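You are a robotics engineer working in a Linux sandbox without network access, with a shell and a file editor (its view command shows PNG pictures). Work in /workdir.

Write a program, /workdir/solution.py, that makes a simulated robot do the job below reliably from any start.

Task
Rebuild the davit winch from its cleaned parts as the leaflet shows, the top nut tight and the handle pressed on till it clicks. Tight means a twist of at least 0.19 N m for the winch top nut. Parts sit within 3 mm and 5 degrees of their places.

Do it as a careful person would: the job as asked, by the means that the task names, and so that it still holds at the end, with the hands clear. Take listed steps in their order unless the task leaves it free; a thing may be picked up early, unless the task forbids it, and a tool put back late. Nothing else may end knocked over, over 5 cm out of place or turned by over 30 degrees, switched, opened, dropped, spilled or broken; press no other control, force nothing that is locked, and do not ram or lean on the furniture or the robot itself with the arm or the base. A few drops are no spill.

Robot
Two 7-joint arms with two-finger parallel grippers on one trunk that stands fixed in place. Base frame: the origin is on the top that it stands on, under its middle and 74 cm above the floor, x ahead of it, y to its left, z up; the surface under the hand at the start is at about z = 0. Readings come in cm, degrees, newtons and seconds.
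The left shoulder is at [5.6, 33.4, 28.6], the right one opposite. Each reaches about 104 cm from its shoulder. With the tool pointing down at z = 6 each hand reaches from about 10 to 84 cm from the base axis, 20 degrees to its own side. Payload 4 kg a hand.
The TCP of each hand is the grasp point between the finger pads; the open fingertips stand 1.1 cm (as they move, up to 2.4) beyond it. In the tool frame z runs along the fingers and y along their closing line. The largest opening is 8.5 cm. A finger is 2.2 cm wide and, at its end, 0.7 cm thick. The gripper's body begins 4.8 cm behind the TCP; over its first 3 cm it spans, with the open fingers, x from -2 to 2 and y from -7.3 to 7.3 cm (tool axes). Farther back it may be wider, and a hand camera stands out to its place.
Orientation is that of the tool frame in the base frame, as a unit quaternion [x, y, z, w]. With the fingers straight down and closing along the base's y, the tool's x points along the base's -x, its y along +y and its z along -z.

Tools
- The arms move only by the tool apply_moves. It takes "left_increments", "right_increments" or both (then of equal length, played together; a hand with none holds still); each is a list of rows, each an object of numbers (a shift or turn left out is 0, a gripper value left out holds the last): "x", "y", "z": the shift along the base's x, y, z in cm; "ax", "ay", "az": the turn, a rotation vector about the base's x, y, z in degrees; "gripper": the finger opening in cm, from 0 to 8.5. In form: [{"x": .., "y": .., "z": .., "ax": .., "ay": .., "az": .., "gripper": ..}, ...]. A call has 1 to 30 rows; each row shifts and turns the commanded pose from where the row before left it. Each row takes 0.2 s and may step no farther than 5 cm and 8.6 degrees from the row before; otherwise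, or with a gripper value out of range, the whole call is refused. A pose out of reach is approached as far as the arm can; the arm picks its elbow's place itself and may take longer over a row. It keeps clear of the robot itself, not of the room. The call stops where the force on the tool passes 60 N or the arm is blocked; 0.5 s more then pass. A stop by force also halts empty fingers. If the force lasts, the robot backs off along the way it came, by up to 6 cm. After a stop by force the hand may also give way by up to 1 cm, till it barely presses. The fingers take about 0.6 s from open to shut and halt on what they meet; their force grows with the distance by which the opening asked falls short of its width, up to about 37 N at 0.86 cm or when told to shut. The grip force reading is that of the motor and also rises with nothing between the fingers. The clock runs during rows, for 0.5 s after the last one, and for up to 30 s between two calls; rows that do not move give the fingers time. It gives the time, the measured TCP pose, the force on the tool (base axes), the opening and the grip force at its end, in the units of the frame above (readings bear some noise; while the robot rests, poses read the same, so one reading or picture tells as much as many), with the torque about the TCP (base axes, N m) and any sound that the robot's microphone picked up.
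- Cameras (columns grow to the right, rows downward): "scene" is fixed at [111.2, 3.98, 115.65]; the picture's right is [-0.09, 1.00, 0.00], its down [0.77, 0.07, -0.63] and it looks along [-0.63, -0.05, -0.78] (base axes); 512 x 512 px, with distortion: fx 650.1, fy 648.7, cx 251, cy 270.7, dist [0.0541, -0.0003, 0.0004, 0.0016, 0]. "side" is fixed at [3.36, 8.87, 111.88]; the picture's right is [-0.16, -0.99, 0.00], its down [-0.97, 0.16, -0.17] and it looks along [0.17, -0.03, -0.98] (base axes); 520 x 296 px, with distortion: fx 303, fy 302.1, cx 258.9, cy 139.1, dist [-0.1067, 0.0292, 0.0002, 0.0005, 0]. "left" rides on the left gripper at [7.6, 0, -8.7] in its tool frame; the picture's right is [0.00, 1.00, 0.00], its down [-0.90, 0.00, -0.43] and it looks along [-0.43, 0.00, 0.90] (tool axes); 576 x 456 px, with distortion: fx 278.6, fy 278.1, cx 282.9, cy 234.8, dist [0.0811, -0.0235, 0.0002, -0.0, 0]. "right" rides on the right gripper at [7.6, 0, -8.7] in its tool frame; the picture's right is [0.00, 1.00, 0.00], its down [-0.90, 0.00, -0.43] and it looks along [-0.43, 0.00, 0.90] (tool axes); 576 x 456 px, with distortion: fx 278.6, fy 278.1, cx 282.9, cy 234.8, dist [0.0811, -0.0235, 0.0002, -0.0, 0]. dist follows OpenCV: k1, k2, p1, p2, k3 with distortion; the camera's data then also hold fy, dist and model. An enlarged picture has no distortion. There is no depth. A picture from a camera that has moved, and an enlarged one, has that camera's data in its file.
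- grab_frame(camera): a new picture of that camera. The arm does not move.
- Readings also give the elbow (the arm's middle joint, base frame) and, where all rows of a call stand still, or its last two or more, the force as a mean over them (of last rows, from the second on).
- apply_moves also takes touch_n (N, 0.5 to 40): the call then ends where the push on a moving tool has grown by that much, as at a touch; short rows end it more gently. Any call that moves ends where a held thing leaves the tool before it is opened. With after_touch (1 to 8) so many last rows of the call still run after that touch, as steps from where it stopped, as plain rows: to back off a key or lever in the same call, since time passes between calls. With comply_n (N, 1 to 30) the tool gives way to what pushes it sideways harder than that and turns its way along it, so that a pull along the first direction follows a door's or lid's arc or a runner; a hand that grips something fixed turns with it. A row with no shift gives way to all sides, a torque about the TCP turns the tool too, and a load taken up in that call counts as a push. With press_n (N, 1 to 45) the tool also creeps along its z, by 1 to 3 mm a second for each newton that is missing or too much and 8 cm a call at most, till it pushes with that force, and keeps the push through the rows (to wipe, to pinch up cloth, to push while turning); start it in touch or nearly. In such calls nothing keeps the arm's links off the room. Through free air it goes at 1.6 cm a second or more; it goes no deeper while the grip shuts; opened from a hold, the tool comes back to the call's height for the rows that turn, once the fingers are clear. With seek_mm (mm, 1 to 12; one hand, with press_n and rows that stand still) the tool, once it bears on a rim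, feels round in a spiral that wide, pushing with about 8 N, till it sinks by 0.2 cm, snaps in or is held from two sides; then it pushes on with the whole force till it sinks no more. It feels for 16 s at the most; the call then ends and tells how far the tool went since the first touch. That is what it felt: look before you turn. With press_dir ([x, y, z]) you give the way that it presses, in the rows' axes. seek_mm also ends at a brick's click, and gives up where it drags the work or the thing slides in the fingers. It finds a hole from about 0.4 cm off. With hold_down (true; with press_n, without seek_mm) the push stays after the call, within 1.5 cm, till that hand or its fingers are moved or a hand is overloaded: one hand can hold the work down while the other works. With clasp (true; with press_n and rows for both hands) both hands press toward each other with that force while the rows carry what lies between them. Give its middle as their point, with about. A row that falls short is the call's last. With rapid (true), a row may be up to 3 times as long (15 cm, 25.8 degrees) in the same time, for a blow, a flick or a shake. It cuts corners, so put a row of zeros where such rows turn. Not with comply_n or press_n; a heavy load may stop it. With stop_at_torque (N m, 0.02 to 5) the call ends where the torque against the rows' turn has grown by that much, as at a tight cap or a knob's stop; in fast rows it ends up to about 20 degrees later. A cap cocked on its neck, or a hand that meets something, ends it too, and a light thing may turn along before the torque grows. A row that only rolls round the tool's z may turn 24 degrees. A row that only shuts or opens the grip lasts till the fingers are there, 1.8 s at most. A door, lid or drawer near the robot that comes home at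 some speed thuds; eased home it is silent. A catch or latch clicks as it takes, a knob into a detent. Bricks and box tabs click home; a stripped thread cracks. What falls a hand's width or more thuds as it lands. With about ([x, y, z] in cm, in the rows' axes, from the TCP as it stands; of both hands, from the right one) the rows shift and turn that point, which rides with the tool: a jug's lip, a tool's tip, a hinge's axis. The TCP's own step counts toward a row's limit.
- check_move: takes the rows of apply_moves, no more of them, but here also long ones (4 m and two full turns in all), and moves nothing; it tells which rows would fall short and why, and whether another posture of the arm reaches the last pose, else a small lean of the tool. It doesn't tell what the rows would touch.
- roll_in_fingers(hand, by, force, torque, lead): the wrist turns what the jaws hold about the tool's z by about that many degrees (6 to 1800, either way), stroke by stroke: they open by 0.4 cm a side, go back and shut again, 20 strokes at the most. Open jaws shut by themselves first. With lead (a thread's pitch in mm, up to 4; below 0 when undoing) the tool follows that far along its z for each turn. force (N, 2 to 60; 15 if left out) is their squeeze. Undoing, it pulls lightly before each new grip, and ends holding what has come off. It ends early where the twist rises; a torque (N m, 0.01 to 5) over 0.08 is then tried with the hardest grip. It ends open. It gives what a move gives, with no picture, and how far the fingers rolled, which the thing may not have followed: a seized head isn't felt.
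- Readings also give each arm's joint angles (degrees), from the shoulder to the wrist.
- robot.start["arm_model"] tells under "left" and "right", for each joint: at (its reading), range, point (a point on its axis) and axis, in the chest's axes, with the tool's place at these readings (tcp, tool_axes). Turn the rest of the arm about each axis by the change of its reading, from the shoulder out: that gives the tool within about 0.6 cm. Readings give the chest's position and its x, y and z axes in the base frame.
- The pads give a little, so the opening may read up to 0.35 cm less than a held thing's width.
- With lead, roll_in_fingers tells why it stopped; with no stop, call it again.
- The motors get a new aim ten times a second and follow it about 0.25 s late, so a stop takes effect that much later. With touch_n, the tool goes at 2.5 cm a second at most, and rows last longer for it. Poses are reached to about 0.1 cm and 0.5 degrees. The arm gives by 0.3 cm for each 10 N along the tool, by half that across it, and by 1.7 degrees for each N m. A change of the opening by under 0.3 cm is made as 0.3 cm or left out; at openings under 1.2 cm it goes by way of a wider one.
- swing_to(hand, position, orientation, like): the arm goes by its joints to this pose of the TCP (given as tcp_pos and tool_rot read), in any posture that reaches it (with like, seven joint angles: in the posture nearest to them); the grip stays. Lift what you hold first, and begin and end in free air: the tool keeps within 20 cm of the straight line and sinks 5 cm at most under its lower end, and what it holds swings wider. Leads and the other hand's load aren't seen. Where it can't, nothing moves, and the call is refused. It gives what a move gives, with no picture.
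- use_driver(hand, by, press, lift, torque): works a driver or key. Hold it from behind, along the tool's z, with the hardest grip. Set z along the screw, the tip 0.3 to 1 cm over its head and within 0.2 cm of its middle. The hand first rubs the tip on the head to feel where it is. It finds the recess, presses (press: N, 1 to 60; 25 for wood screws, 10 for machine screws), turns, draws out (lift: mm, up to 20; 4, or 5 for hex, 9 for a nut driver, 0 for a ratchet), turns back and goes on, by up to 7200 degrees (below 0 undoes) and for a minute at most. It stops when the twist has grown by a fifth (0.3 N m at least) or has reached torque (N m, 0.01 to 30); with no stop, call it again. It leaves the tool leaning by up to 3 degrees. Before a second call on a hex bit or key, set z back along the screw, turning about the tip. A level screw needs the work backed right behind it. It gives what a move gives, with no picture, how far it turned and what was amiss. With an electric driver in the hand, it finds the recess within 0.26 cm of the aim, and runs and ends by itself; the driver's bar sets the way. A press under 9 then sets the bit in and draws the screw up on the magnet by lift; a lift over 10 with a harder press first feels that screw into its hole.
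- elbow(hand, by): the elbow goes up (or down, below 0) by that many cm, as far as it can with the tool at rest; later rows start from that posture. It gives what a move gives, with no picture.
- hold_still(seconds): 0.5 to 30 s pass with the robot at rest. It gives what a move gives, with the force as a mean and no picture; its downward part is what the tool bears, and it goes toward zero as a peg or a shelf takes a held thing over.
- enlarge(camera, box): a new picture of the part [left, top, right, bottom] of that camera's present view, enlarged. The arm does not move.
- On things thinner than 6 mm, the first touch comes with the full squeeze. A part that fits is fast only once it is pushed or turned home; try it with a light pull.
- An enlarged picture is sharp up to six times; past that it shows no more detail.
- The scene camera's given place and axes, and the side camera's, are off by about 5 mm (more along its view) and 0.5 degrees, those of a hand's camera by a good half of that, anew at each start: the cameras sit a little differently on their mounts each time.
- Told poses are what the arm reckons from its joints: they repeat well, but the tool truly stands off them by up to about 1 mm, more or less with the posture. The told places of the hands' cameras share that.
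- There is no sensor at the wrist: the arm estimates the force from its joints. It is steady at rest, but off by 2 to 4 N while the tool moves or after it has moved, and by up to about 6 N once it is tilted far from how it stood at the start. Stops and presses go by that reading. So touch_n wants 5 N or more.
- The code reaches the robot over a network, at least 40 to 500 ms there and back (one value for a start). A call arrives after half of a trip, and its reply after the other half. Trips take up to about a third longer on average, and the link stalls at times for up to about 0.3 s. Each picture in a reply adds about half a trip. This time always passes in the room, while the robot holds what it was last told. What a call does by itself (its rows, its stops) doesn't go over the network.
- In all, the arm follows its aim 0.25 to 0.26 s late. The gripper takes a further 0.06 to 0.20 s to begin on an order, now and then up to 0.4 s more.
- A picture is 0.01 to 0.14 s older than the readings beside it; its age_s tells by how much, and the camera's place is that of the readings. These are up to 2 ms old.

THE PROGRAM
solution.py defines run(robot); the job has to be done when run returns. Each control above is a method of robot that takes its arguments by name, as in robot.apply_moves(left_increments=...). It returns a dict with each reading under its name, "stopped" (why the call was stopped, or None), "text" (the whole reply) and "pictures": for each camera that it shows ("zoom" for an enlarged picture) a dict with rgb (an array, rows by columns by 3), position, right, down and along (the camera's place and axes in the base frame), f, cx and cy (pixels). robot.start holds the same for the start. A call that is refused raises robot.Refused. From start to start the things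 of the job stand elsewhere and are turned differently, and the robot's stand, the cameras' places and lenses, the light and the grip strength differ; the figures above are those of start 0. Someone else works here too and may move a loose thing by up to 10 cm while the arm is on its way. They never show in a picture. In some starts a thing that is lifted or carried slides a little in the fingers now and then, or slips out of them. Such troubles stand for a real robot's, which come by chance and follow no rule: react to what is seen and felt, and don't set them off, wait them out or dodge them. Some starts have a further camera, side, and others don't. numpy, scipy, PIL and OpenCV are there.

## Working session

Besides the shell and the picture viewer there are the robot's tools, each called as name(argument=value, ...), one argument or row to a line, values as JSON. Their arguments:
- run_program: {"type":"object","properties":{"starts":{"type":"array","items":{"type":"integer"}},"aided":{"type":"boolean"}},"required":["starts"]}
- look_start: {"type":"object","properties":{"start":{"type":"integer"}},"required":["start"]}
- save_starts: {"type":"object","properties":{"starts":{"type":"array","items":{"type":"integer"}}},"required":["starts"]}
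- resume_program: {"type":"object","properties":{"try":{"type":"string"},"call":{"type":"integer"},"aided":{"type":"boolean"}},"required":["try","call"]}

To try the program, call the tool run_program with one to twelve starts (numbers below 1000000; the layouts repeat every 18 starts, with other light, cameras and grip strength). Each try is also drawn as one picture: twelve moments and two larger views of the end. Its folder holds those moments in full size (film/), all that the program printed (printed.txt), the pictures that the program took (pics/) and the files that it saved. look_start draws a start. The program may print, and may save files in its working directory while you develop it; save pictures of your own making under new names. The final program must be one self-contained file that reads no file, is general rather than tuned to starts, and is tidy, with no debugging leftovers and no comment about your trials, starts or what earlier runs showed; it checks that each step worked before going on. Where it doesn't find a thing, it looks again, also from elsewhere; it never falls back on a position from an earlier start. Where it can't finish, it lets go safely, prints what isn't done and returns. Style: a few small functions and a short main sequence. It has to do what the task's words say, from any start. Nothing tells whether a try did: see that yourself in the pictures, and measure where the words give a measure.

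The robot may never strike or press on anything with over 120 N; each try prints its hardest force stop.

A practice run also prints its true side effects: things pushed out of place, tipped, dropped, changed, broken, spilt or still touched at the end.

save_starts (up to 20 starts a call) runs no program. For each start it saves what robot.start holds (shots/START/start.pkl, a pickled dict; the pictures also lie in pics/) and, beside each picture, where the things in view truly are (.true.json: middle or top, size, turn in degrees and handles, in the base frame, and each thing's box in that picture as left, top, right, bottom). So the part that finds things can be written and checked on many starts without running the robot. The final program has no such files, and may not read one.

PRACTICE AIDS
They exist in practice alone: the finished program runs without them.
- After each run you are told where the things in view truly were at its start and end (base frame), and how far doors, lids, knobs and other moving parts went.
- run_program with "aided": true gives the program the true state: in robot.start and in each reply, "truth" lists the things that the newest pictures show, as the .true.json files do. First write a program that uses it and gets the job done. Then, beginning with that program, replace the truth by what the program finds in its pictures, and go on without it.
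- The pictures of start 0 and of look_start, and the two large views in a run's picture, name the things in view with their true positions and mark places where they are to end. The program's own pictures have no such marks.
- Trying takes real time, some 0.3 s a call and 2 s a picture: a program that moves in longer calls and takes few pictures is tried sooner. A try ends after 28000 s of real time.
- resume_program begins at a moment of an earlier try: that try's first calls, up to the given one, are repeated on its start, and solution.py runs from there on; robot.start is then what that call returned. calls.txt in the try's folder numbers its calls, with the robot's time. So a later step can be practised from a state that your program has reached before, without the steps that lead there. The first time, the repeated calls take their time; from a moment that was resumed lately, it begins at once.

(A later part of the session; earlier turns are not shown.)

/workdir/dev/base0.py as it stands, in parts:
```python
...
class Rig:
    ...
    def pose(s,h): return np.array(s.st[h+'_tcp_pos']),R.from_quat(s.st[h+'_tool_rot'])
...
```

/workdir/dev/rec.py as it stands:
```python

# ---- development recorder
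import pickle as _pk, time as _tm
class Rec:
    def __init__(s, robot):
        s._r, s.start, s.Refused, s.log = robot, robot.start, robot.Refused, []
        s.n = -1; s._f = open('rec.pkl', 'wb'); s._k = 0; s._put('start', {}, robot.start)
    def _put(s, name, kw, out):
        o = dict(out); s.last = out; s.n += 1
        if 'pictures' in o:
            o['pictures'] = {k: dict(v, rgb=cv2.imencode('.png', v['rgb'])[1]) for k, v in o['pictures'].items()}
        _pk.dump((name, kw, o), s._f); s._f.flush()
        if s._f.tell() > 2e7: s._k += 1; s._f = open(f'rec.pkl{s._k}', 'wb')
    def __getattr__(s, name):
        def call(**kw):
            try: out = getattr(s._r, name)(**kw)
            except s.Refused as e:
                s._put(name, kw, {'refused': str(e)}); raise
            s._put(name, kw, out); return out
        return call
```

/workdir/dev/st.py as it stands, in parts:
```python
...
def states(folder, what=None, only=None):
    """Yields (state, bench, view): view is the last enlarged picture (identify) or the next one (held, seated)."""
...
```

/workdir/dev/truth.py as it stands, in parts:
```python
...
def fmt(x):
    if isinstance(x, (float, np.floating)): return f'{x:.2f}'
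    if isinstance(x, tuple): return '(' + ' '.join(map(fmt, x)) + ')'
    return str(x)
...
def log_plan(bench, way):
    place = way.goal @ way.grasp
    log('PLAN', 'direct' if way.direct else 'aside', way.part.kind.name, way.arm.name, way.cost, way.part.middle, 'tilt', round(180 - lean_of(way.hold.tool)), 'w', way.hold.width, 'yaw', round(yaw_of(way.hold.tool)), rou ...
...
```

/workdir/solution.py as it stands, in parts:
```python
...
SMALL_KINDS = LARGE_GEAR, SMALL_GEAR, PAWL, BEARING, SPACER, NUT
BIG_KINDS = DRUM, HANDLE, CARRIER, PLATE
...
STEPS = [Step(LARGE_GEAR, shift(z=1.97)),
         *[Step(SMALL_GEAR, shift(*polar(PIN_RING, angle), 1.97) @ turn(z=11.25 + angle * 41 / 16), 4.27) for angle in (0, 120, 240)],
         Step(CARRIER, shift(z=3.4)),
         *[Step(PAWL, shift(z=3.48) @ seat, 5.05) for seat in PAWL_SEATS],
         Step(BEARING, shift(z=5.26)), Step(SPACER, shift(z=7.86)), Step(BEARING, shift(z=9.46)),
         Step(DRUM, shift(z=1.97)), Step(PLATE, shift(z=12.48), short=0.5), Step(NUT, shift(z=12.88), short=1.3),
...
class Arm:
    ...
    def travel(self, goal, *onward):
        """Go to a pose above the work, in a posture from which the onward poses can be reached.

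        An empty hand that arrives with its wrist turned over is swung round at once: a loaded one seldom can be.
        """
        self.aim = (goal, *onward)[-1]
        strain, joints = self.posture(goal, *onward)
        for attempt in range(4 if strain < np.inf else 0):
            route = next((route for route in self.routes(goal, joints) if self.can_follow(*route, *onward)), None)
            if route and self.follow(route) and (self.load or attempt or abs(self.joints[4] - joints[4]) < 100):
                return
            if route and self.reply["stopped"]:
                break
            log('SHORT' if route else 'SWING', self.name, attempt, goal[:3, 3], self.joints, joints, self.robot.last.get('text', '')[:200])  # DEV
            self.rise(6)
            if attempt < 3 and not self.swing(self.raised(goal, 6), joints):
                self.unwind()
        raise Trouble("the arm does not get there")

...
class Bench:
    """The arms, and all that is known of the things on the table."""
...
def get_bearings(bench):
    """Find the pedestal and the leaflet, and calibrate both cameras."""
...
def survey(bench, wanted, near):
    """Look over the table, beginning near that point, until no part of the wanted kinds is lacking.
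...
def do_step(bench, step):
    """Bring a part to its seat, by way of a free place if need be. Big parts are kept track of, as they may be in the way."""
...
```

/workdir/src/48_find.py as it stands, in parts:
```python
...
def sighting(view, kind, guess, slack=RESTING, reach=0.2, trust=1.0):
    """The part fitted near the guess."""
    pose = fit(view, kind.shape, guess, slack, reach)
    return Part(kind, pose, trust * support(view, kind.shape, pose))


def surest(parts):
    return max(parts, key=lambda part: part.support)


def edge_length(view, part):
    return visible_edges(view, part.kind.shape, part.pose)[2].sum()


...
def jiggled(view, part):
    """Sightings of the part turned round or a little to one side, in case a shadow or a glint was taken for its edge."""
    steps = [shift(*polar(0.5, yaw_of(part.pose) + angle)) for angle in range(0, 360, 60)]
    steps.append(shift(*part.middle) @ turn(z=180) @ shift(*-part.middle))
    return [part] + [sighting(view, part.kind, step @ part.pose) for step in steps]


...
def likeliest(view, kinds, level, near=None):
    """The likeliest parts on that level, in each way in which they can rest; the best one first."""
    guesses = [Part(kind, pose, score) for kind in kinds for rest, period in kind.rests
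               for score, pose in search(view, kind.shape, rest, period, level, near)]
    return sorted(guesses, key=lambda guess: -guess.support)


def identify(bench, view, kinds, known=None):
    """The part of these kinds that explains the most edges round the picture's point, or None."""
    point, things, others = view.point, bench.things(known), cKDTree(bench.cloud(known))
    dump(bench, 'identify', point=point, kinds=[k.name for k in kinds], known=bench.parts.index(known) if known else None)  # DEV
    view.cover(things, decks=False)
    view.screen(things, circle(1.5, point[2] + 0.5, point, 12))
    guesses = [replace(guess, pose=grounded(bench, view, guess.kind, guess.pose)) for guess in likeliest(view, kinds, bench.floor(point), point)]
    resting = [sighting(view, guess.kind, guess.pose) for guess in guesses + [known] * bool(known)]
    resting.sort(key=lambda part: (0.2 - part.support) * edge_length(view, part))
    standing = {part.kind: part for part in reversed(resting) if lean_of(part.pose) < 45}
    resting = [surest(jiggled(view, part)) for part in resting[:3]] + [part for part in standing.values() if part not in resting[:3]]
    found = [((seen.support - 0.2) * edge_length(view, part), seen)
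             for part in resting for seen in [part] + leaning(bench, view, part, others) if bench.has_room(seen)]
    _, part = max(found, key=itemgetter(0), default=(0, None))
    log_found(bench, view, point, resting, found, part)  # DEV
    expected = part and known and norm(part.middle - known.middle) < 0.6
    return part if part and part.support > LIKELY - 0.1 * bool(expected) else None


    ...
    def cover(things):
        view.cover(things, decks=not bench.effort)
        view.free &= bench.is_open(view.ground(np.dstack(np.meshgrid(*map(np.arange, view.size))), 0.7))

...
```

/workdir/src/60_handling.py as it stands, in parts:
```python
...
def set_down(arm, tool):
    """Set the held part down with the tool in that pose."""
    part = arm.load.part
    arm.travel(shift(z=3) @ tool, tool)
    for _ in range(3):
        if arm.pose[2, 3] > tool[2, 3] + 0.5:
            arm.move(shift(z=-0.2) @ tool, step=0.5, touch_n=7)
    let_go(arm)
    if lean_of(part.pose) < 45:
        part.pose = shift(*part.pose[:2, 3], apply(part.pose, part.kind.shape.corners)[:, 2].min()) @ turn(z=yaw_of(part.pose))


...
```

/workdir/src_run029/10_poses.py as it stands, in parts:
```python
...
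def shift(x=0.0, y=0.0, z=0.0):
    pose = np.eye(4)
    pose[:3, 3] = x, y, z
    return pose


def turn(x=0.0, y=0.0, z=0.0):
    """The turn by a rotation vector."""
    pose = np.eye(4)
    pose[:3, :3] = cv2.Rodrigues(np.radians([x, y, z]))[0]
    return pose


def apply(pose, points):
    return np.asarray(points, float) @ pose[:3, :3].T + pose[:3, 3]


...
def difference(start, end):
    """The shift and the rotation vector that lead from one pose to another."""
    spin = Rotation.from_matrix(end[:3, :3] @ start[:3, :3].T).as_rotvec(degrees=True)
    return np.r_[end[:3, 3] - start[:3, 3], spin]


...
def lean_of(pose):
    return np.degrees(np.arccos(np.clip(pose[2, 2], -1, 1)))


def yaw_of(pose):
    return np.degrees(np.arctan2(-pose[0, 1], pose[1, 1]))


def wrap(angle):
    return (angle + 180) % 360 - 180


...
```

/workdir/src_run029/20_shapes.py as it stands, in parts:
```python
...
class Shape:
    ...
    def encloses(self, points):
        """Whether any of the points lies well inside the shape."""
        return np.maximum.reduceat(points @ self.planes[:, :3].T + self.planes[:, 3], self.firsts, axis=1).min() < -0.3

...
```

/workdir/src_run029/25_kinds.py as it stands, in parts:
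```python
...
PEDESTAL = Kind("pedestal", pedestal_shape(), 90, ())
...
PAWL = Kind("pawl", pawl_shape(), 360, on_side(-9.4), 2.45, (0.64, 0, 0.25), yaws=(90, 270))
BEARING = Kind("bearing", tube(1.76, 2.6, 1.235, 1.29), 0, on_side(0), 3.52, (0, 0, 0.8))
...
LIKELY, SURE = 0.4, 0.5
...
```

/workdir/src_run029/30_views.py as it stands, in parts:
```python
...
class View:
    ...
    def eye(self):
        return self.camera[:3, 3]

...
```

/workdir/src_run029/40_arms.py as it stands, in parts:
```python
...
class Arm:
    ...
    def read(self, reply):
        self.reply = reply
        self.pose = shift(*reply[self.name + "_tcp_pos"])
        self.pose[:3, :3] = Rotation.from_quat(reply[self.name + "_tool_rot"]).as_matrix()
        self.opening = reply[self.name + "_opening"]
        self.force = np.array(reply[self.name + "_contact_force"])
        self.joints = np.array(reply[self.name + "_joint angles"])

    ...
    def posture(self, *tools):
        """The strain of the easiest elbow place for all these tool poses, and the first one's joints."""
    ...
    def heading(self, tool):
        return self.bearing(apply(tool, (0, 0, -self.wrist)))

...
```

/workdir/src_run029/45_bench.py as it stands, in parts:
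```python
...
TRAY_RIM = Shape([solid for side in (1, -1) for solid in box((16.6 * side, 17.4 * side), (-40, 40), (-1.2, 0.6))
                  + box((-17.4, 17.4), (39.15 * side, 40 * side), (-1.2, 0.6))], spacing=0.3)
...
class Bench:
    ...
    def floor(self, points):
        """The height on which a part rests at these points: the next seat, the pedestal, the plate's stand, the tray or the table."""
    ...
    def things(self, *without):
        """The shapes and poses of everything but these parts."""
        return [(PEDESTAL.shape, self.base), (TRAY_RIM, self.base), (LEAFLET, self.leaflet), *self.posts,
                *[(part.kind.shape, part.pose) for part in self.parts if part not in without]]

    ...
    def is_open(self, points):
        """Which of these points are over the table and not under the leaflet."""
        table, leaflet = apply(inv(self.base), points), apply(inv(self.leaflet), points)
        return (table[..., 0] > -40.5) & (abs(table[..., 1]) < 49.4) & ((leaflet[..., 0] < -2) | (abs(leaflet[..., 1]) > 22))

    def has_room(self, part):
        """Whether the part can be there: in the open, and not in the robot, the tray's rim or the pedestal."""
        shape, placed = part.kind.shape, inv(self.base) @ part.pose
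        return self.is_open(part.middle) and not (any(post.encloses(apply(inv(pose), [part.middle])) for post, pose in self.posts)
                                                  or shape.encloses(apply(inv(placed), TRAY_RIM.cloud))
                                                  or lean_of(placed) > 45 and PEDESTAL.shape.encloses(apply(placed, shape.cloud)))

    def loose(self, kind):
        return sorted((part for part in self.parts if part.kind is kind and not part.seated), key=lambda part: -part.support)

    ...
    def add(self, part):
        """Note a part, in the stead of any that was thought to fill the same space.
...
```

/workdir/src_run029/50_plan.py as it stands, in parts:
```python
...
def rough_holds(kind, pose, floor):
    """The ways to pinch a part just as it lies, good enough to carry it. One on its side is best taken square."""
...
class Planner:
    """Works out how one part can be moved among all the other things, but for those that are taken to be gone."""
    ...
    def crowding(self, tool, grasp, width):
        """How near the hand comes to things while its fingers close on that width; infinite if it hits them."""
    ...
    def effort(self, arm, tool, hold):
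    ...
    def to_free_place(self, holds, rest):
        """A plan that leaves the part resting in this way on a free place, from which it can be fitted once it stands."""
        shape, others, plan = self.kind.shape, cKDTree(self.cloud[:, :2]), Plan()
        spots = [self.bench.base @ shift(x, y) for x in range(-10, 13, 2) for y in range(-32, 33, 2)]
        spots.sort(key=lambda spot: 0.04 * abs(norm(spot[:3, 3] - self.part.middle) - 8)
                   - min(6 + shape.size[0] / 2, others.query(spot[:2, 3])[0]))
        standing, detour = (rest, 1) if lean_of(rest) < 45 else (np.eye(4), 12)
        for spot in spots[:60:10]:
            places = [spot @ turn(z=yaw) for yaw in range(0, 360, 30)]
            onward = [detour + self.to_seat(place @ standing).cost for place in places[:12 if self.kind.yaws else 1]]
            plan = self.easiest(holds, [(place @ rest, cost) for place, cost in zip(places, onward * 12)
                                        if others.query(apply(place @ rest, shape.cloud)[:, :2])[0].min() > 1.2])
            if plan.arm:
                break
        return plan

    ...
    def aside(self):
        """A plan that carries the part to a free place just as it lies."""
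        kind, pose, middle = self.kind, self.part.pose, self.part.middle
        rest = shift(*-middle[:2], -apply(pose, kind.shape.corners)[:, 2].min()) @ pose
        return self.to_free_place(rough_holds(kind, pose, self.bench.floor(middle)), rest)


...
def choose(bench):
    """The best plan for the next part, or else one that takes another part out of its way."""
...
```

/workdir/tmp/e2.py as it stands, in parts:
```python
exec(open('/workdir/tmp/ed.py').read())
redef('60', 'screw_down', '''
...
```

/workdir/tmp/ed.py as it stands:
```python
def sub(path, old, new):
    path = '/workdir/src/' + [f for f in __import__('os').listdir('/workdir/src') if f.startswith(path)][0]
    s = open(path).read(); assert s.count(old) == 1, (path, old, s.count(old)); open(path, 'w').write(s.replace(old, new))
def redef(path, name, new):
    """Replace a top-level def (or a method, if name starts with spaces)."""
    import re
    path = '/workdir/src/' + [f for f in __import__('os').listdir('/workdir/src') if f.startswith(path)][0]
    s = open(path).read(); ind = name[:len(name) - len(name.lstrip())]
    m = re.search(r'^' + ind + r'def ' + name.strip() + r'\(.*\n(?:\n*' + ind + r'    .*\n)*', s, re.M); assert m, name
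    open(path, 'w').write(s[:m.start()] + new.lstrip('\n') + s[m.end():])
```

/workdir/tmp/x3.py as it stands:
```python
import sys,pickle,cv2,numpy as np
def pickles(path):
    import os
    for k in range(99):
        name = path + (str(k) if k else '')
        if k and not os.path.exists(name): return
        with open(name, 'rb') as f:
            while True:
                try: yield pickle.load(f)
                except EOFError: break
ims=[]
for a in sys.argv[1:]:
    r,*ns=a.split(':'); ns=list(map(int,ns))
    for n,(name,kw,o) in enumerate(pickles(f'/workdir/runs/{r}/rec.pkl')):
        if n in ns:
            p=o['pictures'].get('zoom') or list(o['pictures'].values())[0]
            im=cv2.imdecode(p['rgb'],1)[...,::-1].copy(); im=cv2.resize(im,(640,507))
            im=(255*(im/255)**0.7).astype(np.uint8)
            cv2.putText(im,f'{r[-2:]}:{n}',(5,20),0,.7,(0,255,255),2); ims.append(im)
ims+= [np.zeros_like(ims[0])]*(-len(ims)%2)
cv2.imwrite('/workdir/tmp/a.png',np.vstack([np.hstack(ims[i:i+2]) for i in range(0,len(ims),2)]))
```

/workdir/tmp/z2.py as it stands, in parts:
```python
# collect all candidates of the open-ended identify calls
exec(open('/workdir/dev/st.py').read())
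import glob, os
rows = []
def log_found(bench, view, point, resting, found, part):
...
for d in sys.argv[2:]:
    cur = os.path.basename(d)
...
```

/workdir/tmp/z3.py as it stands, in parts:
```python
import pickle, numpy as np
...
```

View /workdir/tmp/a.png

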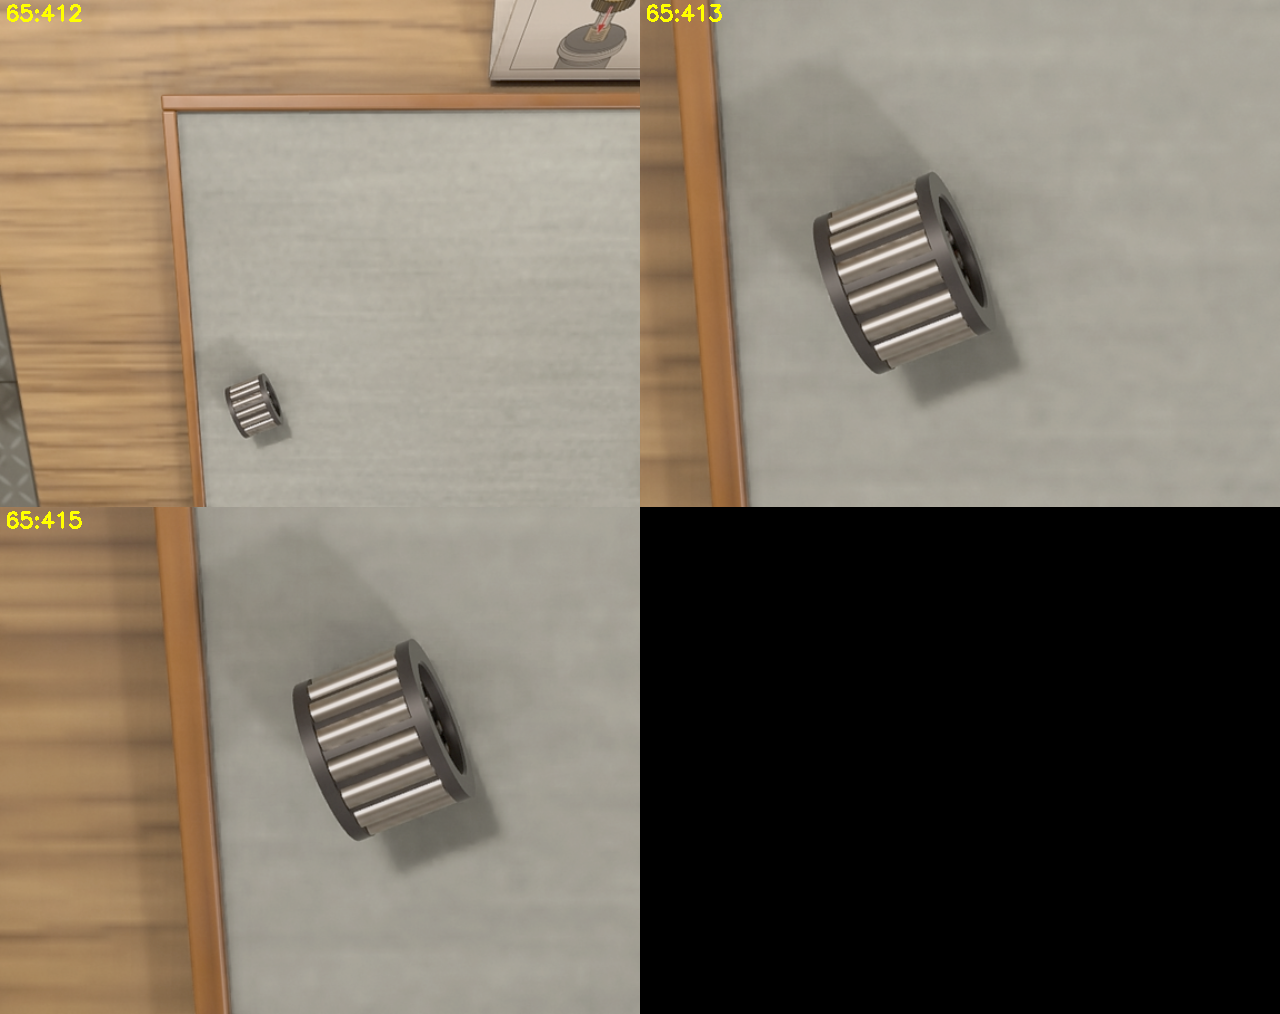

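```bash
cd /workdir && cat > tmp/e3.py <<'EOF'
exec(open('/workdir/tmp/ed.py').read())
sub('48', """    standing = {part.kind: part for part in reversed(resting) if lean_of(part.pose) < 45}
    resting = [surest(jiggled(view, part)) for part in resting[:3]] + [part for part in standing.values() if part not in resting[:3]]
    found = [((seen.support - 0.2) * edge_length(view, part), seen)
""", """    rivals = {part.kind: part for part in reversed(resting) if lean_of(part.pose) < 45 or part.support > LIKELY}
    resting = [surest(jiggled(view, part)) for part in resting[:3]] + [part for part in rivals.values() if part not in resting[:3]]
    found = [((seen.support - 0.2) * edge_length(view, part), seen)
""")
redef('45', '    has_room', '''
    def has_room(self, part):
        """Whether the part can be there: in the open, and not in the robot, a fitted part like it, the tray's rim or the pedestal."""
        shape, placed = part.kind.shape, inv(self.base) @ part.pose
        clashes = [post.encloses(apply(inv(pose), [part.middle])) for post, pose in self.posts]
        clashes += [norm(other.middle - part.middle) < 0.7 * min(shape.size) for other in self.parts if other.seated and other.kind is part.kind]
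        clashes += [shape.encloses(apply(inv(placed), TRAY_RIM.cloud)), lean_of(placed) > 45 and PEDESTAL.shape.encloses(apply(placed, shape.cloud))]
        return self.is_open(part.middle) and not any(clashes)
''')
EOF
python3 tmp/e3.py; export OMP_NUM_THREADS=1; (timeout 560 python3 tmp/z2.py tmp/c1.pkl runs/022* runs/028_start80 > tmp/o1.txt 2>&1 &) ; timeout 560 python3 tmp/z2.py tmp/c2.pkl runs/023* runs/028_start6[345] | tail -3; sleep 20; cat tmp/o1.txt | tail -3
sed -i 's/^    return max(\[x for x in c if x\[2\] > .4\].*/    p = max(c, key=lambda x: (x[2] - OFF) * x[1], default=None); return p if p and p[2] > .4 else None/; s/^import pickle.*/import pickle, sys, numpy as np; OFF = float(sys.argv[1])/' tmp/z3.py; for o in 0.25 0.3 0.35; do echo OFF $o; python3 tmp/z3.py $o | sed '/^--- weak/,$d'; done
```

```text
191
OFF 0.25
028_start65 415 None -> bearing 0.66 ev 6.3 lean 90 [34.6 30.2  3. ] ? | top top nut 0.35 ev 6.4 lean 90 [34.7 29.9  2.9] ?
OFF 0.3
028_start65 413 None -> pawl 0.59 ev 3.3 lean 90 [34.  30.8  1.7] ? | top top nut 0.34 ev 5.8 lean 90 [34.8 29.6  2.9] ?
028_start65 415 None -> bearing 0.66 ev 6.3 lean 90 [34.6 30.2  3. ] ? | top top nut 0.35 ev 6.4 lean 90 [34.7 29.9  2.9] ?
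OFF 0.35
028_start65 413 None -> pawl 0.59 ev 3.3 lean 90 [34.  30.8  1.7] ? | top top nut 0.34 ev 5.8 lean 90 [34.8 29.6  2.9] ?
028_start65 415 None -> bearing 0.66 ev 6.3 lean 90 [34.6 30.2  3. ] ? | top top nut 0.35 ev 6.4 lean 90 [34.7 29.9  2.9] ?
```

```bash
cd /workdir && cat > tmp/z4.py <<'EOF'
exec(open('/workdir/dev/st.py').read())
for s,b,v in states('028_start65','identify',[413, 415]):
    v.cover(b.things(), decks=False); print(v.point)
    for g in likeliest(v, [BEARING], 1.2, v.point):
        p = sighting(v, BEARING, g.pose); print(fmt(g.support), g.middle, round(lean_of(g.pose)), round(yaw_of(g.pose)), g.pose[:3,2], '->', fmt(p.support), p.middle, p.pose[:3,2], fmt(surest(jiggled(v,p)).support))
EOF
OMP_NUM_THREADS=1 python3 tmp/z4.py; cat tmp/o1.txt
```

```text
[34.64 29.21  2.2 ]
0.55 [33.73 29.89  2.96] 90 21 [ 0.35 -0.94  0.  ] -> 0.31 [33.73 29.88  2.96] [ 0.36 -0.93  0.  ] 0.42
0.52 [33.61 29.83  2.96] 90 -154 [-0.43  0.9   0.  ] -> 0.25 [33.63 29.84  2.96] [-0.41  0.91  0.  ] 0.38
0.24 [34.45 30.25  2.5 ] 0 0 [0. 0. 1.] -> 0.19 [34.45 30.23  2.5 ] [-0. -0.  1.] 0.20
[33.75 31.84  2.2 ]
0.54 [34.58 30.23  2.96] 90 21 [ 0.35 -0.94  0.  ] -> 0.66 [34.57 30.22  2.96] [ 0.36 -0.93 -0.  ] 0.66
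0.48 [33.5  30.11  2.96] 90 110 [0.94 0.34 0.  ] -> 0.35 [33.51 30.06  2.96] [0.94 0.35 0.  ] 0.35
0.25 [34.46 30.23  2.5 ] 0 0 [0. 0. 1.] -> 0.20 [34.45 30.23  2.5 ] [-0. -0.  1.] 0.20
```

```bash
cd /workdir && cat > tmp/e4.py <<'EOF'
exec(open('/workdir/tmp/ed.py').read())
sub('48', "found = [((seen.support - 0.2) * edge_length", "found = [((seen.support - 0.25) * edge_length")
EOF
python3 tmp/e4.py; cat > tmp/z5.py <<'EOF'
exec(open('/workdir/dev/st.py').read())
for s,b,v in states('028_start64','trouble',[383, 449]):
    for p in b.loose(PAWL)[:1]:
        print(s['n'], p.middle, fmt(p.support), p.pose[:3,:3].round(2), difference(np.eye(4), b.base))
        t=time.time(); pl = Planner(b, p)
        holds = rough_holds(PAWL, p.pose, b.floor(p.middle)); print(len(holds), 'floor', b.floor(p.middle))
        from collections import Counter
        print(Counter((round(yaw_of(h.tool)), round(h.width,2)) for h in holds))
        ok = [h for h in holds if pl.crowding(h.tool, inv(h.pose) @ h.tool, h.width) < np.inf]
        print('free', [(round(yaw_of(h.tool)), round(180-lean_of(h.tool)), fmt(h.width), fmt(h.cost), fmt(pl.crowding(h.tool, inv(h.pose) @ h.tool, h.width))) for h in ok][:30])
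        plan = pl.aside(); print(plan.cost, time.time()-t)
        if plan.arm: log_plan(b, plan)
EOF
OMP_NUM_THREADS=1 python3 tmp/z5.py;  OMP_NUM_THREADS=1 python3 tmp/x3.py 028_start64:363:379:479:484
```

```text
383 [19.68 39.13  2.19] 0.72 [[-0.96 -0.07  0.27]
 [ 0.06 -1.   -0.04]
 [ 0.27 -0.02  0.96]] [35.6   6.39  1.2   0.    0.    0.07]
160 floor 1.2
Counter({(172, np.float64(1.17)): 80, (-8, np.float64(1.17)): 80})
free [(172, 0, '1.17', '1.86', '0.00'), (172, 0, '1.17', '0.33', '0.00'), (172, 0, '1.17', '0.05', '1.42'), (172, 0, '1.17', '1.86', '0.00'), (172, 0, '1.17', '0.68', '0.00'), (172, 0, '1.17', '0.58', '0.50'), (172, 0, '1.17', '0.58', '1.06'), (172, 0, '1.17', '1.83', '1.06'), (172, 12, '1.17', '2.15', '0.00'), (172, 12, '1.17', '0.82', '0.00'), (172, 12, '1.17', '0.56', '0.26'), (172, 12, '1.17', '0.47', '0.78'), (172, 12, '1.17', '2.06', '1.60'), (172, 12, '1.17', '2.16', '0.00'), (172, 12, '1.17', '1.76', '0.00'), (172, 12, '1.17', '1.42', '0.00'), (172, 12, '1.17', '1.11', '0.00'), (172, 12, '1.17', '2.17', '0.01'), (172, 26, '1.17', '2.38', '0.00'), (172, 26, '1.17', '1.61', '0.00'), (172, 26, '1.17', '1.03', '0.00'), (172, 26, '1.17', '0.95', '0.00'), (172, 26, '1.17', '2.27', '0.39'), (172, 26, '1.17', '2.41', '0.00'), (172, 26, '1.17', '2.04', '0.00'), (172, 26, '1.17', '1.68', '0.00'), (172, 26, '1.17', '1.49', '0.00'), (172, 26, '1.17', '2.35', '0.00'), (172, 42, '1.17', '2.66', '0.02'), (172, 42, '1.17', '1.76', '0.00')]
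inf 4.031678915023804
449 [19.69 39.14  2.19] 0.71 [[-0.96 -0.07  0.27]
 [ 0.06 -1.   -0.04]
 [ 0.27 -0.02  0.96]] [35.6   6.39  1.2   0.    0.    0.07]
160 floor 1.2
Counter({(172, np.float64(1.17)): 80, (-8, np.float64(1.17)): 80})
free [(172, 0, '1.17', '1.85', '0.00'), (172, 0, '1.17', '0.33', '0.00'), (172, 0, '1.17', '0.05', '1.31'), (172, 0, '1.17', '1.85', '0.00'), (172, 0, '1.17', '0.69', '0.00'), (172, 0, '1.17', '0.58', '0.45'), (172, 0, '1.17', '0.58', '1.04'), (172, 0, '1.17', '1.83', '1.04'), (172, 12, '1.17', '2.15', '0.00'), (172, 12, '1.17', '0.82', '0.00'), (172, 12, '1.17', '0.56', '0.23'), (172, 12, '1.17', '0.47', '0.76'), (172, 12, '1.17', '2.07', '1.57'), (172, 12, '1.17', '2.17', '0.00'), (172, 12, '1.17', '1.77', '0.00'), (172, 12, '1.17', '1.42', '0.00'), (172, 12, '1.17', '1.12', '0.00'), (172, 12, '1.17', '2.17', '0.01'), (172, 26, '1.17', '2.38', '0.00'), (172, 26, '1.17', '1.61', '0.00'), (172, 26, '1.17', '1.03', '0.00'), (172, 26, '1.17', '0.95', '0.00'), (172, 26, '1.17', '2.27', '0.35'), (172, 26, '1.17', '2.41', '0.00'), (172, 26, '1.17', '2.05', '0.00'), (172, 26, '1.17', '1.69', '0.00'), (172, 26, '1.17', '1.50', '0.00'), (172, 26, '1.17', '2.35', '0.00'), (172, 42, '1.17', '2.66', '0.02'), (172, 42, '1.17', '1.76', '0.00')]
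inf 4.006091594696045
```

View /workdir/tmp/a.png

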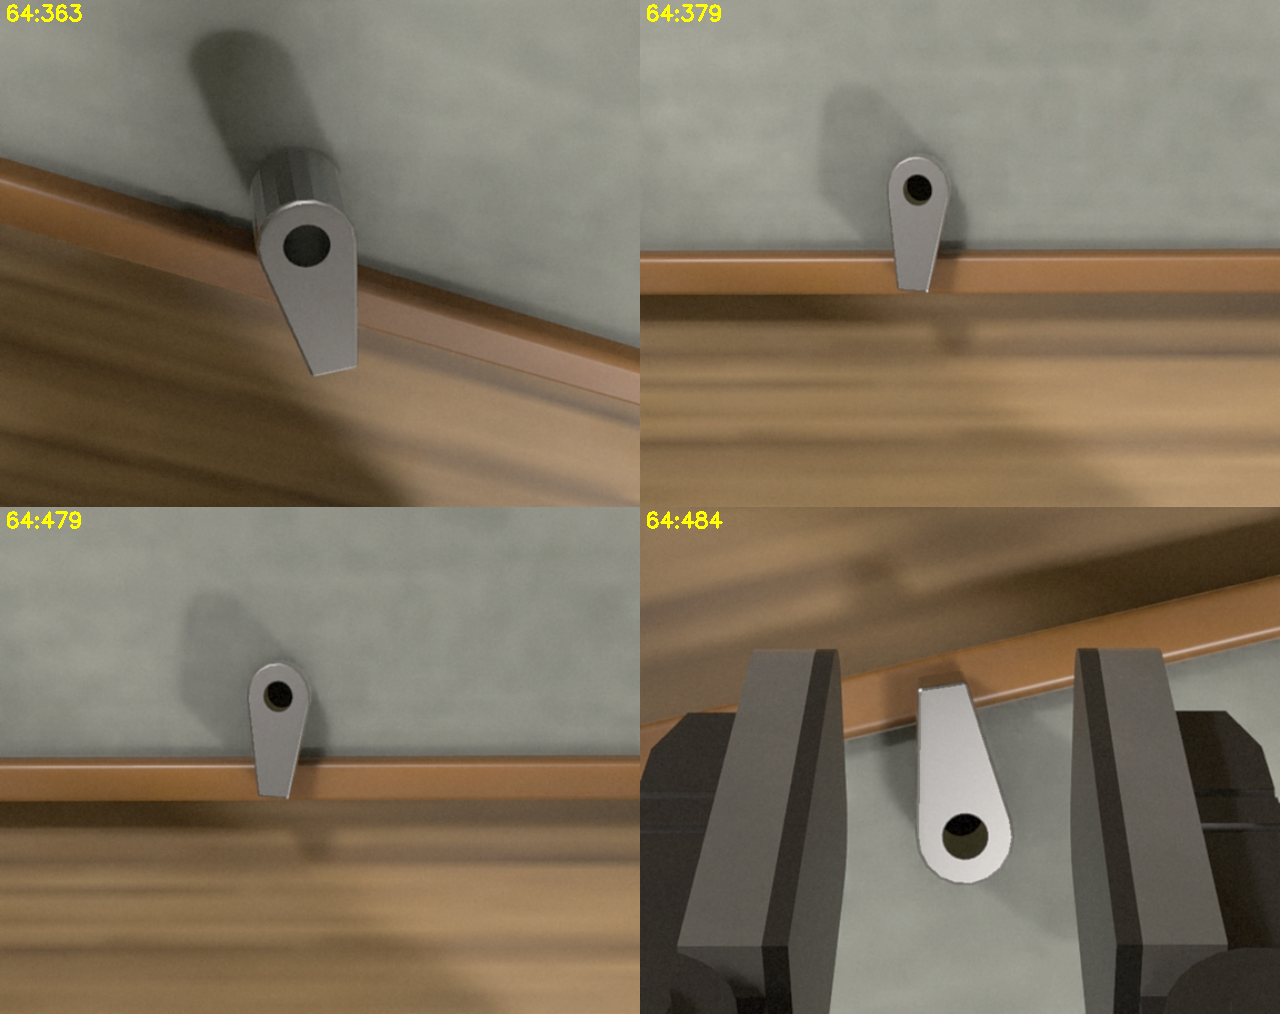

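```bash
cd /workdir && cat > tmp/e5.py <<'EOF'
exec(open('/workdir/tmp/ed.py').read())
sub('50', "standing, detour = (rest, 1) if lean_of(rest) < 45 else (np.eye(4), 12)", "standing, detour = levelled(rest, 0), 1 if lean_of(rest) < 45 else 12")
sub('60', "part.pose = shift(*part.pose[:2, 3], apply(part.pose, part.kind.shape.corners)[:, 2].min()) @ turn(z=yaw_of(part.pose))", "part.pose = levelled(part.pose, apply(part.pose, part.kind.shape.corners)[:, 2].min())")
sub('10', "def wrap(angle):", '''def levelled(pose, z):
    return shift(*pose[:2, 3], z) @ turn(z=yaw_of(pose))


def wrap(angle):''')
EOF
python3 tmp/e5.py; OMP_NUM_THREADS=1 python3 tmp/z5.py | grep -v '^free'; grep -v '^    play' runs/028_start80/log.txt | sed -n '/call 4[89][0-9]/,/call 6[5-9][0-9]/p' | grep -v reject | cut -c1-200 | head -70
```

```text
383 [19.68 39.13  2.19] 0.72 [[-0.96 -0.07  0.27]
 [ 0.06 -1.   -0.04]
 [ 0.27 -0.02  0.96]] [35.6   6.39  1.2   0.    0.    0.07]
160 floor 1.2
Counter({(172, np.float64(1.17)): 80, (-8, np.float64(1.17)): 80})
8.50954482817318 1.1409568786621094
PLAN aside pawl left 8.51 [19.68 39.13  2.19] tilt 42 w 1.17 yaw 172 142 [28.93 35.37  4.27] call 383 t 851.80
449 [19.69 39.14  2.19] 0.71 [[-0.96 -0.07  0.27]
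 [ 0.06 -1.   -0.04]
 [ 0.27 -0.02  0.96]] [35.6   6.39  1.2   0.    0.    0.07]
160 floor 1.2
Counter({(172, np.float64(1.17)): 80, (-8, np.float64(1.17)): 80})
8.515080530619283 1.1165804862976074
PLAN aside pawl left 8.52 [19.69 39.14  2.19] tilt 42 w 1.17 yaw 172 142 [28.93 35.37  4.27] call 449 t 1094.70
```

```bash
cd /workdir && grep -v '^    play' runs/028_start80/log.txt | awk '/RESULT.*pawl/{n++} n>=2 && n<3' | grep -v reject | cut -c1-190 | head -70; sed -n '/found 5[23][0-9] pawl/,/call 56[0-9]/p' runs/028_start80/log.txt | cut -c1-170 | head -60
```

```text
RESULT 420 pawl [ 0.01  0.1   0.01 -0.02  0.   -1.44] None
TROUBLE no pawl is within reach call 420
  found 443 pawl 0.41 [ 18.03 -35.2    0.68] lean 107 yaw -65 None | pawlL:0.24 pawlL:0.25 spacerL:0.16 large g:0.04 spacer:0.04 top nut:0.05 bearing:0.06 small g:0.09 pawl:0.07 ev 1.88
PLAN aside pawl right 27.98 [ 18.03 -35.2    0.68] tilt 26 w 2.44 yaw 180 -150 [ 35.33 -28.83   4.47] call 463 t 873.60
TROUBLE the pawl is not where it should be call 467
  found 473 pawl 0.42 [ 18.03 -34.97   0.91] lean 102 yaw -24 None | pawlL:0.23 pawlL:0.22 spacerL:0.28 large g:0.05 spacer:0.06 top nut:0.06 bearing:0.05 small g:0.06 pawl:0.06 ev 2.12
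  found 509 pawl 0.46 [18.   39.44  0.77] lean 102 yaw -114 None | pawlL:0.32 spacerL:0.16 pawlL:0.12 large g:0.06 spacer:0.06 top nut:0.06 bearing:0.05 small g:0.06 pawl:0.12 ev 2.04
  found 515 pawl 0.75 [-0.86 32.48  0.7 ] lean 0 yaw 22 None | pawl:0.75 pawl:0.38 pawlL:0.23 large g:0.05 spacer:0.09 top nut:0.07 bearing:0.05 small g:0.07 ev 5.77
PLAN aside pawl left 13.40 [-0.86 32.48  0.7 ] tilt 52 w 1.17 yaw -152 -122 [26.42 29.65  4.15] call 515 t 992.50
SWING left 0 [-2.68 31.59  8.94] [ 33.9 -51.6  91.  110.2  27.7 100.3 131. ] [-159.76   69.06   67.99  129.43  -35.84   81.81 -121.69] left hand would fall short: row 5, 6, 7, 8, 9, 10, 11, 
  found 526 pawl 0.74 [-0.98 32.44  0.7 ] lean 0 yaw 22 None | pawl:0.74 pawl:0.74 pawl:0.40 ev 5.77
  gripped 1.19 1.17
TROUBLE the arm does not get there call 534
PLAN aside pawl left 18.34 [-0.98 32.51  0.71] tilt 52 w 2.26 yaw 146 86 [27.68 32.71  3.78] call 540 t 1051.00
  found 544 pawl 0.73 [-0.95 32.46  0.71] lean 0 yaw 22 None | pawl:0.73 pawl:0.73 pawl:0.37 ev 5.95
PLAN aside pawl left 16.26 [-0.95 32.46  0.71] tilt 52 w 1.17 yaw -152 -122 [26.42 29.65  4.15] call 544 t 1060.20
  found 549 pawl 0.76 [-0.94 32.44  0.71] lean 0 yaw 22 None | pawl:0.76 pawl:0.76 pawl:0.40 ev 5.94
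TROUBLE the pawl is not in the fingers call 556
TROUBLE no pawl is within reach call 597
  found 613 pawl 0.42 [ 18.02 -34.98   0.92] lean 102 yaw -24 None | pawlL:0.22 pawlL:0.23 spacerL:0.27 large g:0.04 spacer:0.04 top nut:0.06 bearing:0.04 small g:0.07 pawl:0.13 ev 2.10
  found 644 spacer 0.55 [19.96 38.04  3.01] lean 78 yaw -93 None | pawlL:0.32 spacerL:0.15 pawlL:0.12 large g:0.05 spacer:0.05 top nut:0.06 bearing:0.05 small g:0.07 pawl:0.13 ev 3.13
  found 650 pawl 0.69 [-0.89 39.01  0.7 ] lean 0 yaw 41 None | pawl:0.69 pawl:0.32 pawlL:0.30 large g:0.05 top nut:0.05 spacer:0.08 bearing:0.07 small g:0.07 ev 5.09
PLAN aside pawl left 7.92 [-0.89 39.01  0.7 ] tilt 42 w 2.44 yaw -60 -90 [27.57 32.12  4.3 ] call 650 t 1252.70
  found 655 pawl 0.76 [-1.01 39.07  0.7 ] lean 0 yaw 41 None | pawl:0.76 pawl:0.76 pawl:0.42 ev 5.67
  gripped 2.48 2.43
PLAN direct pawl right 4.08 [27.52 31.42  1.93] tilt 38 w 2.45 yaw -109 -60 [37.52 -2.06  7.87] call 669 t 1228.70
  found 676 pawl 0.87 [27.56 31.38  1.93] lean 0 yaw -20 None | pawl:0.87 pawl:0.87 pawl:0.47 ev 6.90
  gripped 2.45 2.45
  held 686 pawl 0.64 [ 0.07  0.03  0.09 -0.42  0.4  -0.11] None
  base [ 0.02  0.07 -0.03 -0.   -0.   -0.3 ] 0.47
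  lowered [-0.06  0.    0.16  0.45 -0.06  0.28] [1.5 0.7 8.8]
  found 693 pawl 0.86 [37.16 -1.5   5.78] lean 0 yaw 30 None | pawl:0.86 pawl:0.86 pawl:0.47 ev 6.97
  found 526 pawl 0.74 [-0.98 32.44  0.7 ] lean 0 yaw 22 None | pawl:0.74 pawl:0.74 pawl:0.40 ev 5.77
    play left 4 {'touch_n': 14} 1029.30 [-2.78 31.44  5.08] [ 2.2 -1.5 -1.9] 1.93 None 
    play left 1 {} 1030.20 [-2.78 31.59  5.17] [-0.5 -1.2 -3.2] 1.93 None 
    play left 1 {} 1031.10 [-2.8  31.59  5.16] [ 0.2 -2.3 -3. ] 1.93 None 
    play left 1 {} 1031.90 [-2.83 31.56  5.15] [ 0.7 -0.4 -3. ] 1.93 None 
    play left 4 {'touch_n': 9} 1033.40 [-2.77 31.51  2.93] [-0.2 -1.6 -2.6] 1.93 None 
    play left 1 {} 1034.60 [-2.78 31.52  2.96] [-0.3 -1.7 -2.2] 1.19 None 
  gripped 1.19 1.17
    play left 3 {'touch_n': 25} 1036.30 [-2.79 31.57  5.11] [-0.8 -0.6 -4.6] 1.19 None 
    play left 5 {} 1038.10 [-15.21  26.23  22.03] [ 0.8 -1.4 -3. ] 1.19 None 
TROUBLE the arm does not get there call 534
    play left 29 {} 1044.60 [-2.76 31.51  5.95] [ 1.1 -0.8 -2.5] 1.19 None 
    play left 7 {'touch_n': 7} 1047.00 [-2.77 31.57  2.94] [ 0.  -2.1 -1.2] 1.19 stopped in row 7 (left hand): the force on the tool changed by as much as was asked; the 
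    play left 1 {} 1048.00 [-2.82 31.56  2.9 ] [ 1.2 -2.6 -2.3] 1.96 None 
    play left 3 {} 1049.20 [-2.75 31.55  5.41] [ 0.1  0.  -1.9] 1.96 None 
    play left 5 {} 1051.00 [-15.    26.36  22.  ] [ 0.1 -1.5 -1.7] 1.96 None 
PLAN aside pawl left 18.34 [-0.98 32.51  0.71] tilt 52 w 2.26 yaw 146 86 [27.68 32.71  3.78] call 540 t 1051.00
    play left 28 {} 1059.20 [-2.09 33.27  8.63] [ 0.1 -0.5 -2. ] 1.96 None 
    play left 1 {} 1060.20 [-2.13 33.28  8.63] [ 0.4 -0.1 -1.9] 3.04 None 
  found 544 pawl 0.73 [-0.95 32.46  0.71] lean 0 yaw 22 None | pawl:0.73 pawl:0.73 pawl:0.37 ev 5.95
PLAN aside pawl left 16.26 [-0.95 32.46  0.71] tilt 52 w 1.17 yaw -152 -122 [26.42 29.65  4.15] call 544 t 1060.20
    play left 30 {} 1069.40 [-5.05 30.6  12.14] [ 0.7 -1.2 -1.2] 3.04 None 
    play left 1 {} 1070.20 [-2.67 31.55  8.93] [-1.5 -0.8 -1.2] 3.04 None 
    play left 1 {} 1071.30 [-2.7  31.54  8.95] [-0.4 -0.6 -2.5] 1.96 None 
  found 549 pawl 0.76 [-0.94 32.44  0.71] lean 0 yaw 22 None | pawl:0.76 pawl:0.76 pawl:0.40 ev 5.94
    play left 4 {'touch_n': 14} 1076.80 [-2.72 31.68  5.09] [-0.4 -1.5 -2.7] 1.96 None 
    play left 1 {} 1078.30 [-2.78 31.65  5.23] [ 0.5 -0.4 -1. ] 1.96 None 
    play left 1 {} 1079.20 [-2.66 31.57  5.16] [ 0.9  0.2 -1.6] 1.96 None 
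    play left 1 {} 1080.00 [-2.8  31.59  5.14] [-0.1 -1.2 -1.5] 1.96 None 
    play left 1 {} 1080.80 [-2.69 31.6   5.14] [-0.4 -1.1 -1.5] 1.96 None 
    play left 4 {'touch_n': 9} 1082.30 [-2.77 31.61  2.92] [ 0.7  0.4 -3.7] 1.96 None 
    play left 1 {} 1083.50 [-2.76 31.62  2.93] [ 0.2  0.1 -2.1] 0.00 None 
TROUBLE the pawl is not in the fingers call 556
    play left 1 {} 1084.60 [-2.76 31.62  2.93] [ 0.   0.  -1.9] 1.89 None 
    play left 3 {} 1085.80 [-2.75 31.66  5.42] [-0.3 -0.3 -1.4] 1.89 None 
    play left 5 {} 1087.40 [-15.09  26.82  22.1 ] [-2.2 -1.5 -3. ] 1.89 None 
    play left 30 {} 1094.10 [-15.09  71.92  21.98] [ 0.7 -0.7  0.6] 1.89 None 
    play left 30 {} 1100.80 [49.92 37.21 22.01] [ 0.3  0.9 -2.2] 1.89 None 
    play left 10 {} 1103.40 [21.8  32.27 32.5 ] [-0.5 -1.2 -0.9] 1.89 None 
  reject 566 pawl 0.29 [18.13 39.63  1.  ] lean 73 yaw -153 None | pawlL:0.26 pawlL:0.11 pawl:0.13 large g:0.06 spacer:0.05 top nut:0.05 bearing:0.06 small g:0.05 ev 0.56
    play left 9 {} 1110.80 [22.05  1.41 32.65] [-0.4 -1.7 -0.4] 1.89 None 
    play left 10 {} 1115.70 [37.64 32.23 31.91] [ 0.6 -0.3 -0.6] 1.89 None 
  reject 575 spacer 0.25 [53.52 39.65  1.68] lean 90 yaw 81 None | spacerL:0.25 bearingL:0.24 spacerL:0.24 large g:0.04 spacer:0.04 top nut:0.04 bearing:0.04 small g:0.04
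  reject 576 pawl 0.18 [37.6  45.01  0.68] lean 98 yaw -130 None | pawlL:0.15 spacerL:0.14 pawlL:0.11 large g:0.03 spacer:0.04 top nut:0.03 bearing:0.03 small g:0.04 pawl
    play left 9 {} 1126.20 [37.86  1.48 31.91] [ 0.2 -0.2 -0.4] 1.89 None 
    play left 20 {} 1133.00 [20.   77.9  35.96] [ 1.5 -0.7 -0.7] 1.89 None 
    play right 13 {} 1136.40 [ 22.03 -29.68  32.56] [-0.2 -0.5  0.3] 3.25 None 
  reject 587 pawl 0.25 [ 18.02 -35.08   0.54] lean 82 yaw 33 None | pawlL:0.23 pawlL:0.16 spacerL:0.15 large g:0.04 spacer:0.04 top nut:0.05 bearing:0.05 small g:0.05 paw
    play right 6 {} 1142.60 [ 37.94 -29.58  31.91] [0.3 0.5 1.3] 3.25 None 
  reject 592 spacer 0.20 [ 51.73 -40.32   1.69] lean 94 yaw 102 None | bearingL:0.17 pawlL:0.14 spacerL:0.16 large g:0.06 spacer:0.07 top nut:0.07 bearing:0.06 small g:0.
  reject 593 pawl 0.17 [ 30.44 -40.77   0.48] lean 90 yaw 177 None | pawlL:0.17 pawlL:0.16 spacerL:0.13 large g:0.05 spacer:0.06 top nut:0.05 bearing:0.05 small g:0.04 pa
  reject 594 pawl 0.28 [ 55.06 -31.78   0.92] lean 103 yaw 158 None | pawlL:0.18 pawlL:0.16 spacerL:0.15 large g:0.06 spacer:0.05 bearing:0.07 top nut:0.09 small g:0.07 p
  reject 595 pawl 0.20 [ 37.61 -40.86   0.48] lean 90 yaw 1 None | pawlL:0.20 pawlL:0.15 bearingL:0.14 large g:0.05 spacer:0.06 top nut:0.05 bearing:0.05 small g:0.06 paw
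  reject 596 pawl 0.20 [ 37.61 -40.88   0.48] lean 90 yaw 1 None | pawlL:0.19 pawlL:0.20 pawl:0.13 large g:0.05 spacer:0.06 top nut:0.05 bearing:0.06 small g:0.05 ev -0.0
  reject 597 pawl 0.19 [ 49.31 -40.85   0.48] lean 90 yaw -178 None | pawlL:0.19 pawlL:0.16 bearingL:0.16 large g:0.05 spacer:0.06 bearing:0.06 top nut:0.06 small g:0.04 
TROUBLE no pawl is within reach call 597
    play right 8 {} 1164.00 [ 40.25 -34.87  31.81] [ 1.2 -0.4  0.1] 3.25 None 
  reject 602 spacer 0.22 [ 51.75 -40.27   1.82] lean 104 yaw 89 None | bearingL:0.20 pawlL:0.20 spacerL:0.19 large g:0.06 spacer:0.08 top nut:0.08 bearing:0.06 small g:0.
  reject 603 pawl 0.21 [ 37.64 -40.88   0.48] lean 90 yaw 0 None | pawlL:0.21 bearingL:0.17 bearingL:0.16 large g:0.05 top nut:0.05 spacer:0.06 bearing:0.06 small g:0.06 
  reject 604 pawl 0.22 [ 49.35 -40.86   0.48] lean 90 yaw -180 None | pawlL:0.22 bearingL:0.17 spacerL:0.20 large g:0.05 spacer:0.06 bearing:0.06 top nut:0.07 small g:0.0
```

```bash
cd /workdir && cat > tmp/z6.py <<'EOF'
exec(open('/workdir/dev/st.py').read())
for s,b,v in states('028_start80','identify',[526]):
    p = b.parts[s['known']]; seen = identify(b, v, [PAWL], p); p.pose = seen.pose
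    plan = choose(b); log_plan(b, plan); arm = plan.arm; tool = plan.goal @ plan.grasp
    for z in 0, 1, 2, 3, 6, 12, 18: print(z, *arm.posture(shift(z=z) @ tool), fmt(arm.heading(shift(z=z) @ tool)), apply(tool, (0,0,-arm.wrist)))
    print(arm.posture(shift(z=3) @ tool, tool))
    pl = Planner(b, p); holds = rough_holds(PAWL, p.pose, 0)
    c = sorted(((pl.effort(arm, h.tool, h) + h.cost, h) for h in holds), key=lambda x: x[0])
    seenk=set()
    for e, h in c:
        k = round(yaw_of(h.tool)), round(np.degrees(np.arcsin(h.tool[2,0])))
        if k not in seenk and e < 99: seenk.add(k); print(fmt(e), k, fmt(h.width), fmt(h.cost), fmt(pl.crowding(h.tool, inv(h.pose) @ h.tool, h.width)))
EOF
OMP_NUM_THREADS=1 python3 tmp/z6.py
```

```text
  found 526 pawl 0.74 [-0.98 32.44  0.7 ] lean 0 yaw 22 None | pawl:0.74 pawl:0.74 pawl:0.40 ev 5.24
PLAN aside pawl left 12.23 [-0.98 32.44  0.7 ] tilt 52 w 1.17 yaw -152 -122 [26.43 29.64  4.15] call 526 t 1024.50
0 2.1159803994794912 [  97.93   60.56   34.15  142.32   27.9    20.32 -157.17] -72.59 [13.54  8.93 23.2 ]
1 2.073707912163239 [  98.46   58.61   35.24  142.67   27.35   21.7  -155.41] -72.59 [13.54  8.93 23.2 ]
2 2.034087586833264 [  99.06   56.64   36.39  142.95   26.87   23.18 -153.69] -72.59 [13.54  8.93 23.2 ]
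3 inf [115.23  72.11  64.95 143.16 -36.05  27.78 -81.04] -72.59 [13.54  8.93 23.2 ]
6 inf [116.95  67.18  69.93 143.35 -26.39  30.23 -85.37] -72.59 [13.54  8.93 23.2 ]
12 1.5020180297513965 [ 110.38   37.49   52.64  141.81   25.08   42.16 -138.42] -72.59 [13.54  8.93 23.2 ]
18 0.6924717441220618 [ 108.01   19.49   43.93  137.94   33.78   62.65 -145.67] -72.59 [13.54  8.93 23.2 ]
(np.float64(inf), array([115.23,  72.11,  64.95, 143.16, -36.05,  27.78, -81.04]))
2.64 (13, -42) 1.17 1.46 0.00
3.36 (-167, 52) 1.17 1.85 0.00
3.89 (28, -42) 1.17 1.88 0.00
4.63 (-152, 52) 1.17 1.74 0.00
11.14 (148, 52) 2.23 4.35 2.66
11.45 (-167, 38) 1.17 2.56 1.16
```

```bash
cd /workdir && cat > tmp/e6.py <<'EOF'
exec(open('/workdir/tmp/ed.py').read())
sub('40', """        strain, joints = self.posture(goal, *onward)
""", """        strain, joints = self.posture(goal, *onward)
        if strain == np.inf:
            strain, joints = self.posture(self.aim)
""")
EOF
python3 tmp/e6.py; cat > tmp/test_nut.py <<'EOF'

def run(robot):
    robot = Rec(robot)
    bench = Bench(robot)
    get_bearings(bench)
    survey(bench, SMALL_KINDS + BIG_KINDS, apply(bench.base, (0, 40, 0)))
    for step in STEPS[12:14]: do_step(bench, step)
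    print(''.join(l for l in open('log.txt') if l.startswith(('  rolled', 'RESULT', 'TROUBLE'))))
EOF
cat src/*.py dev/rec.py dev/truth.py tmp/test_nut.py > solution.py; python3 -m py_compile solution.py
```

```text
(no output)
```

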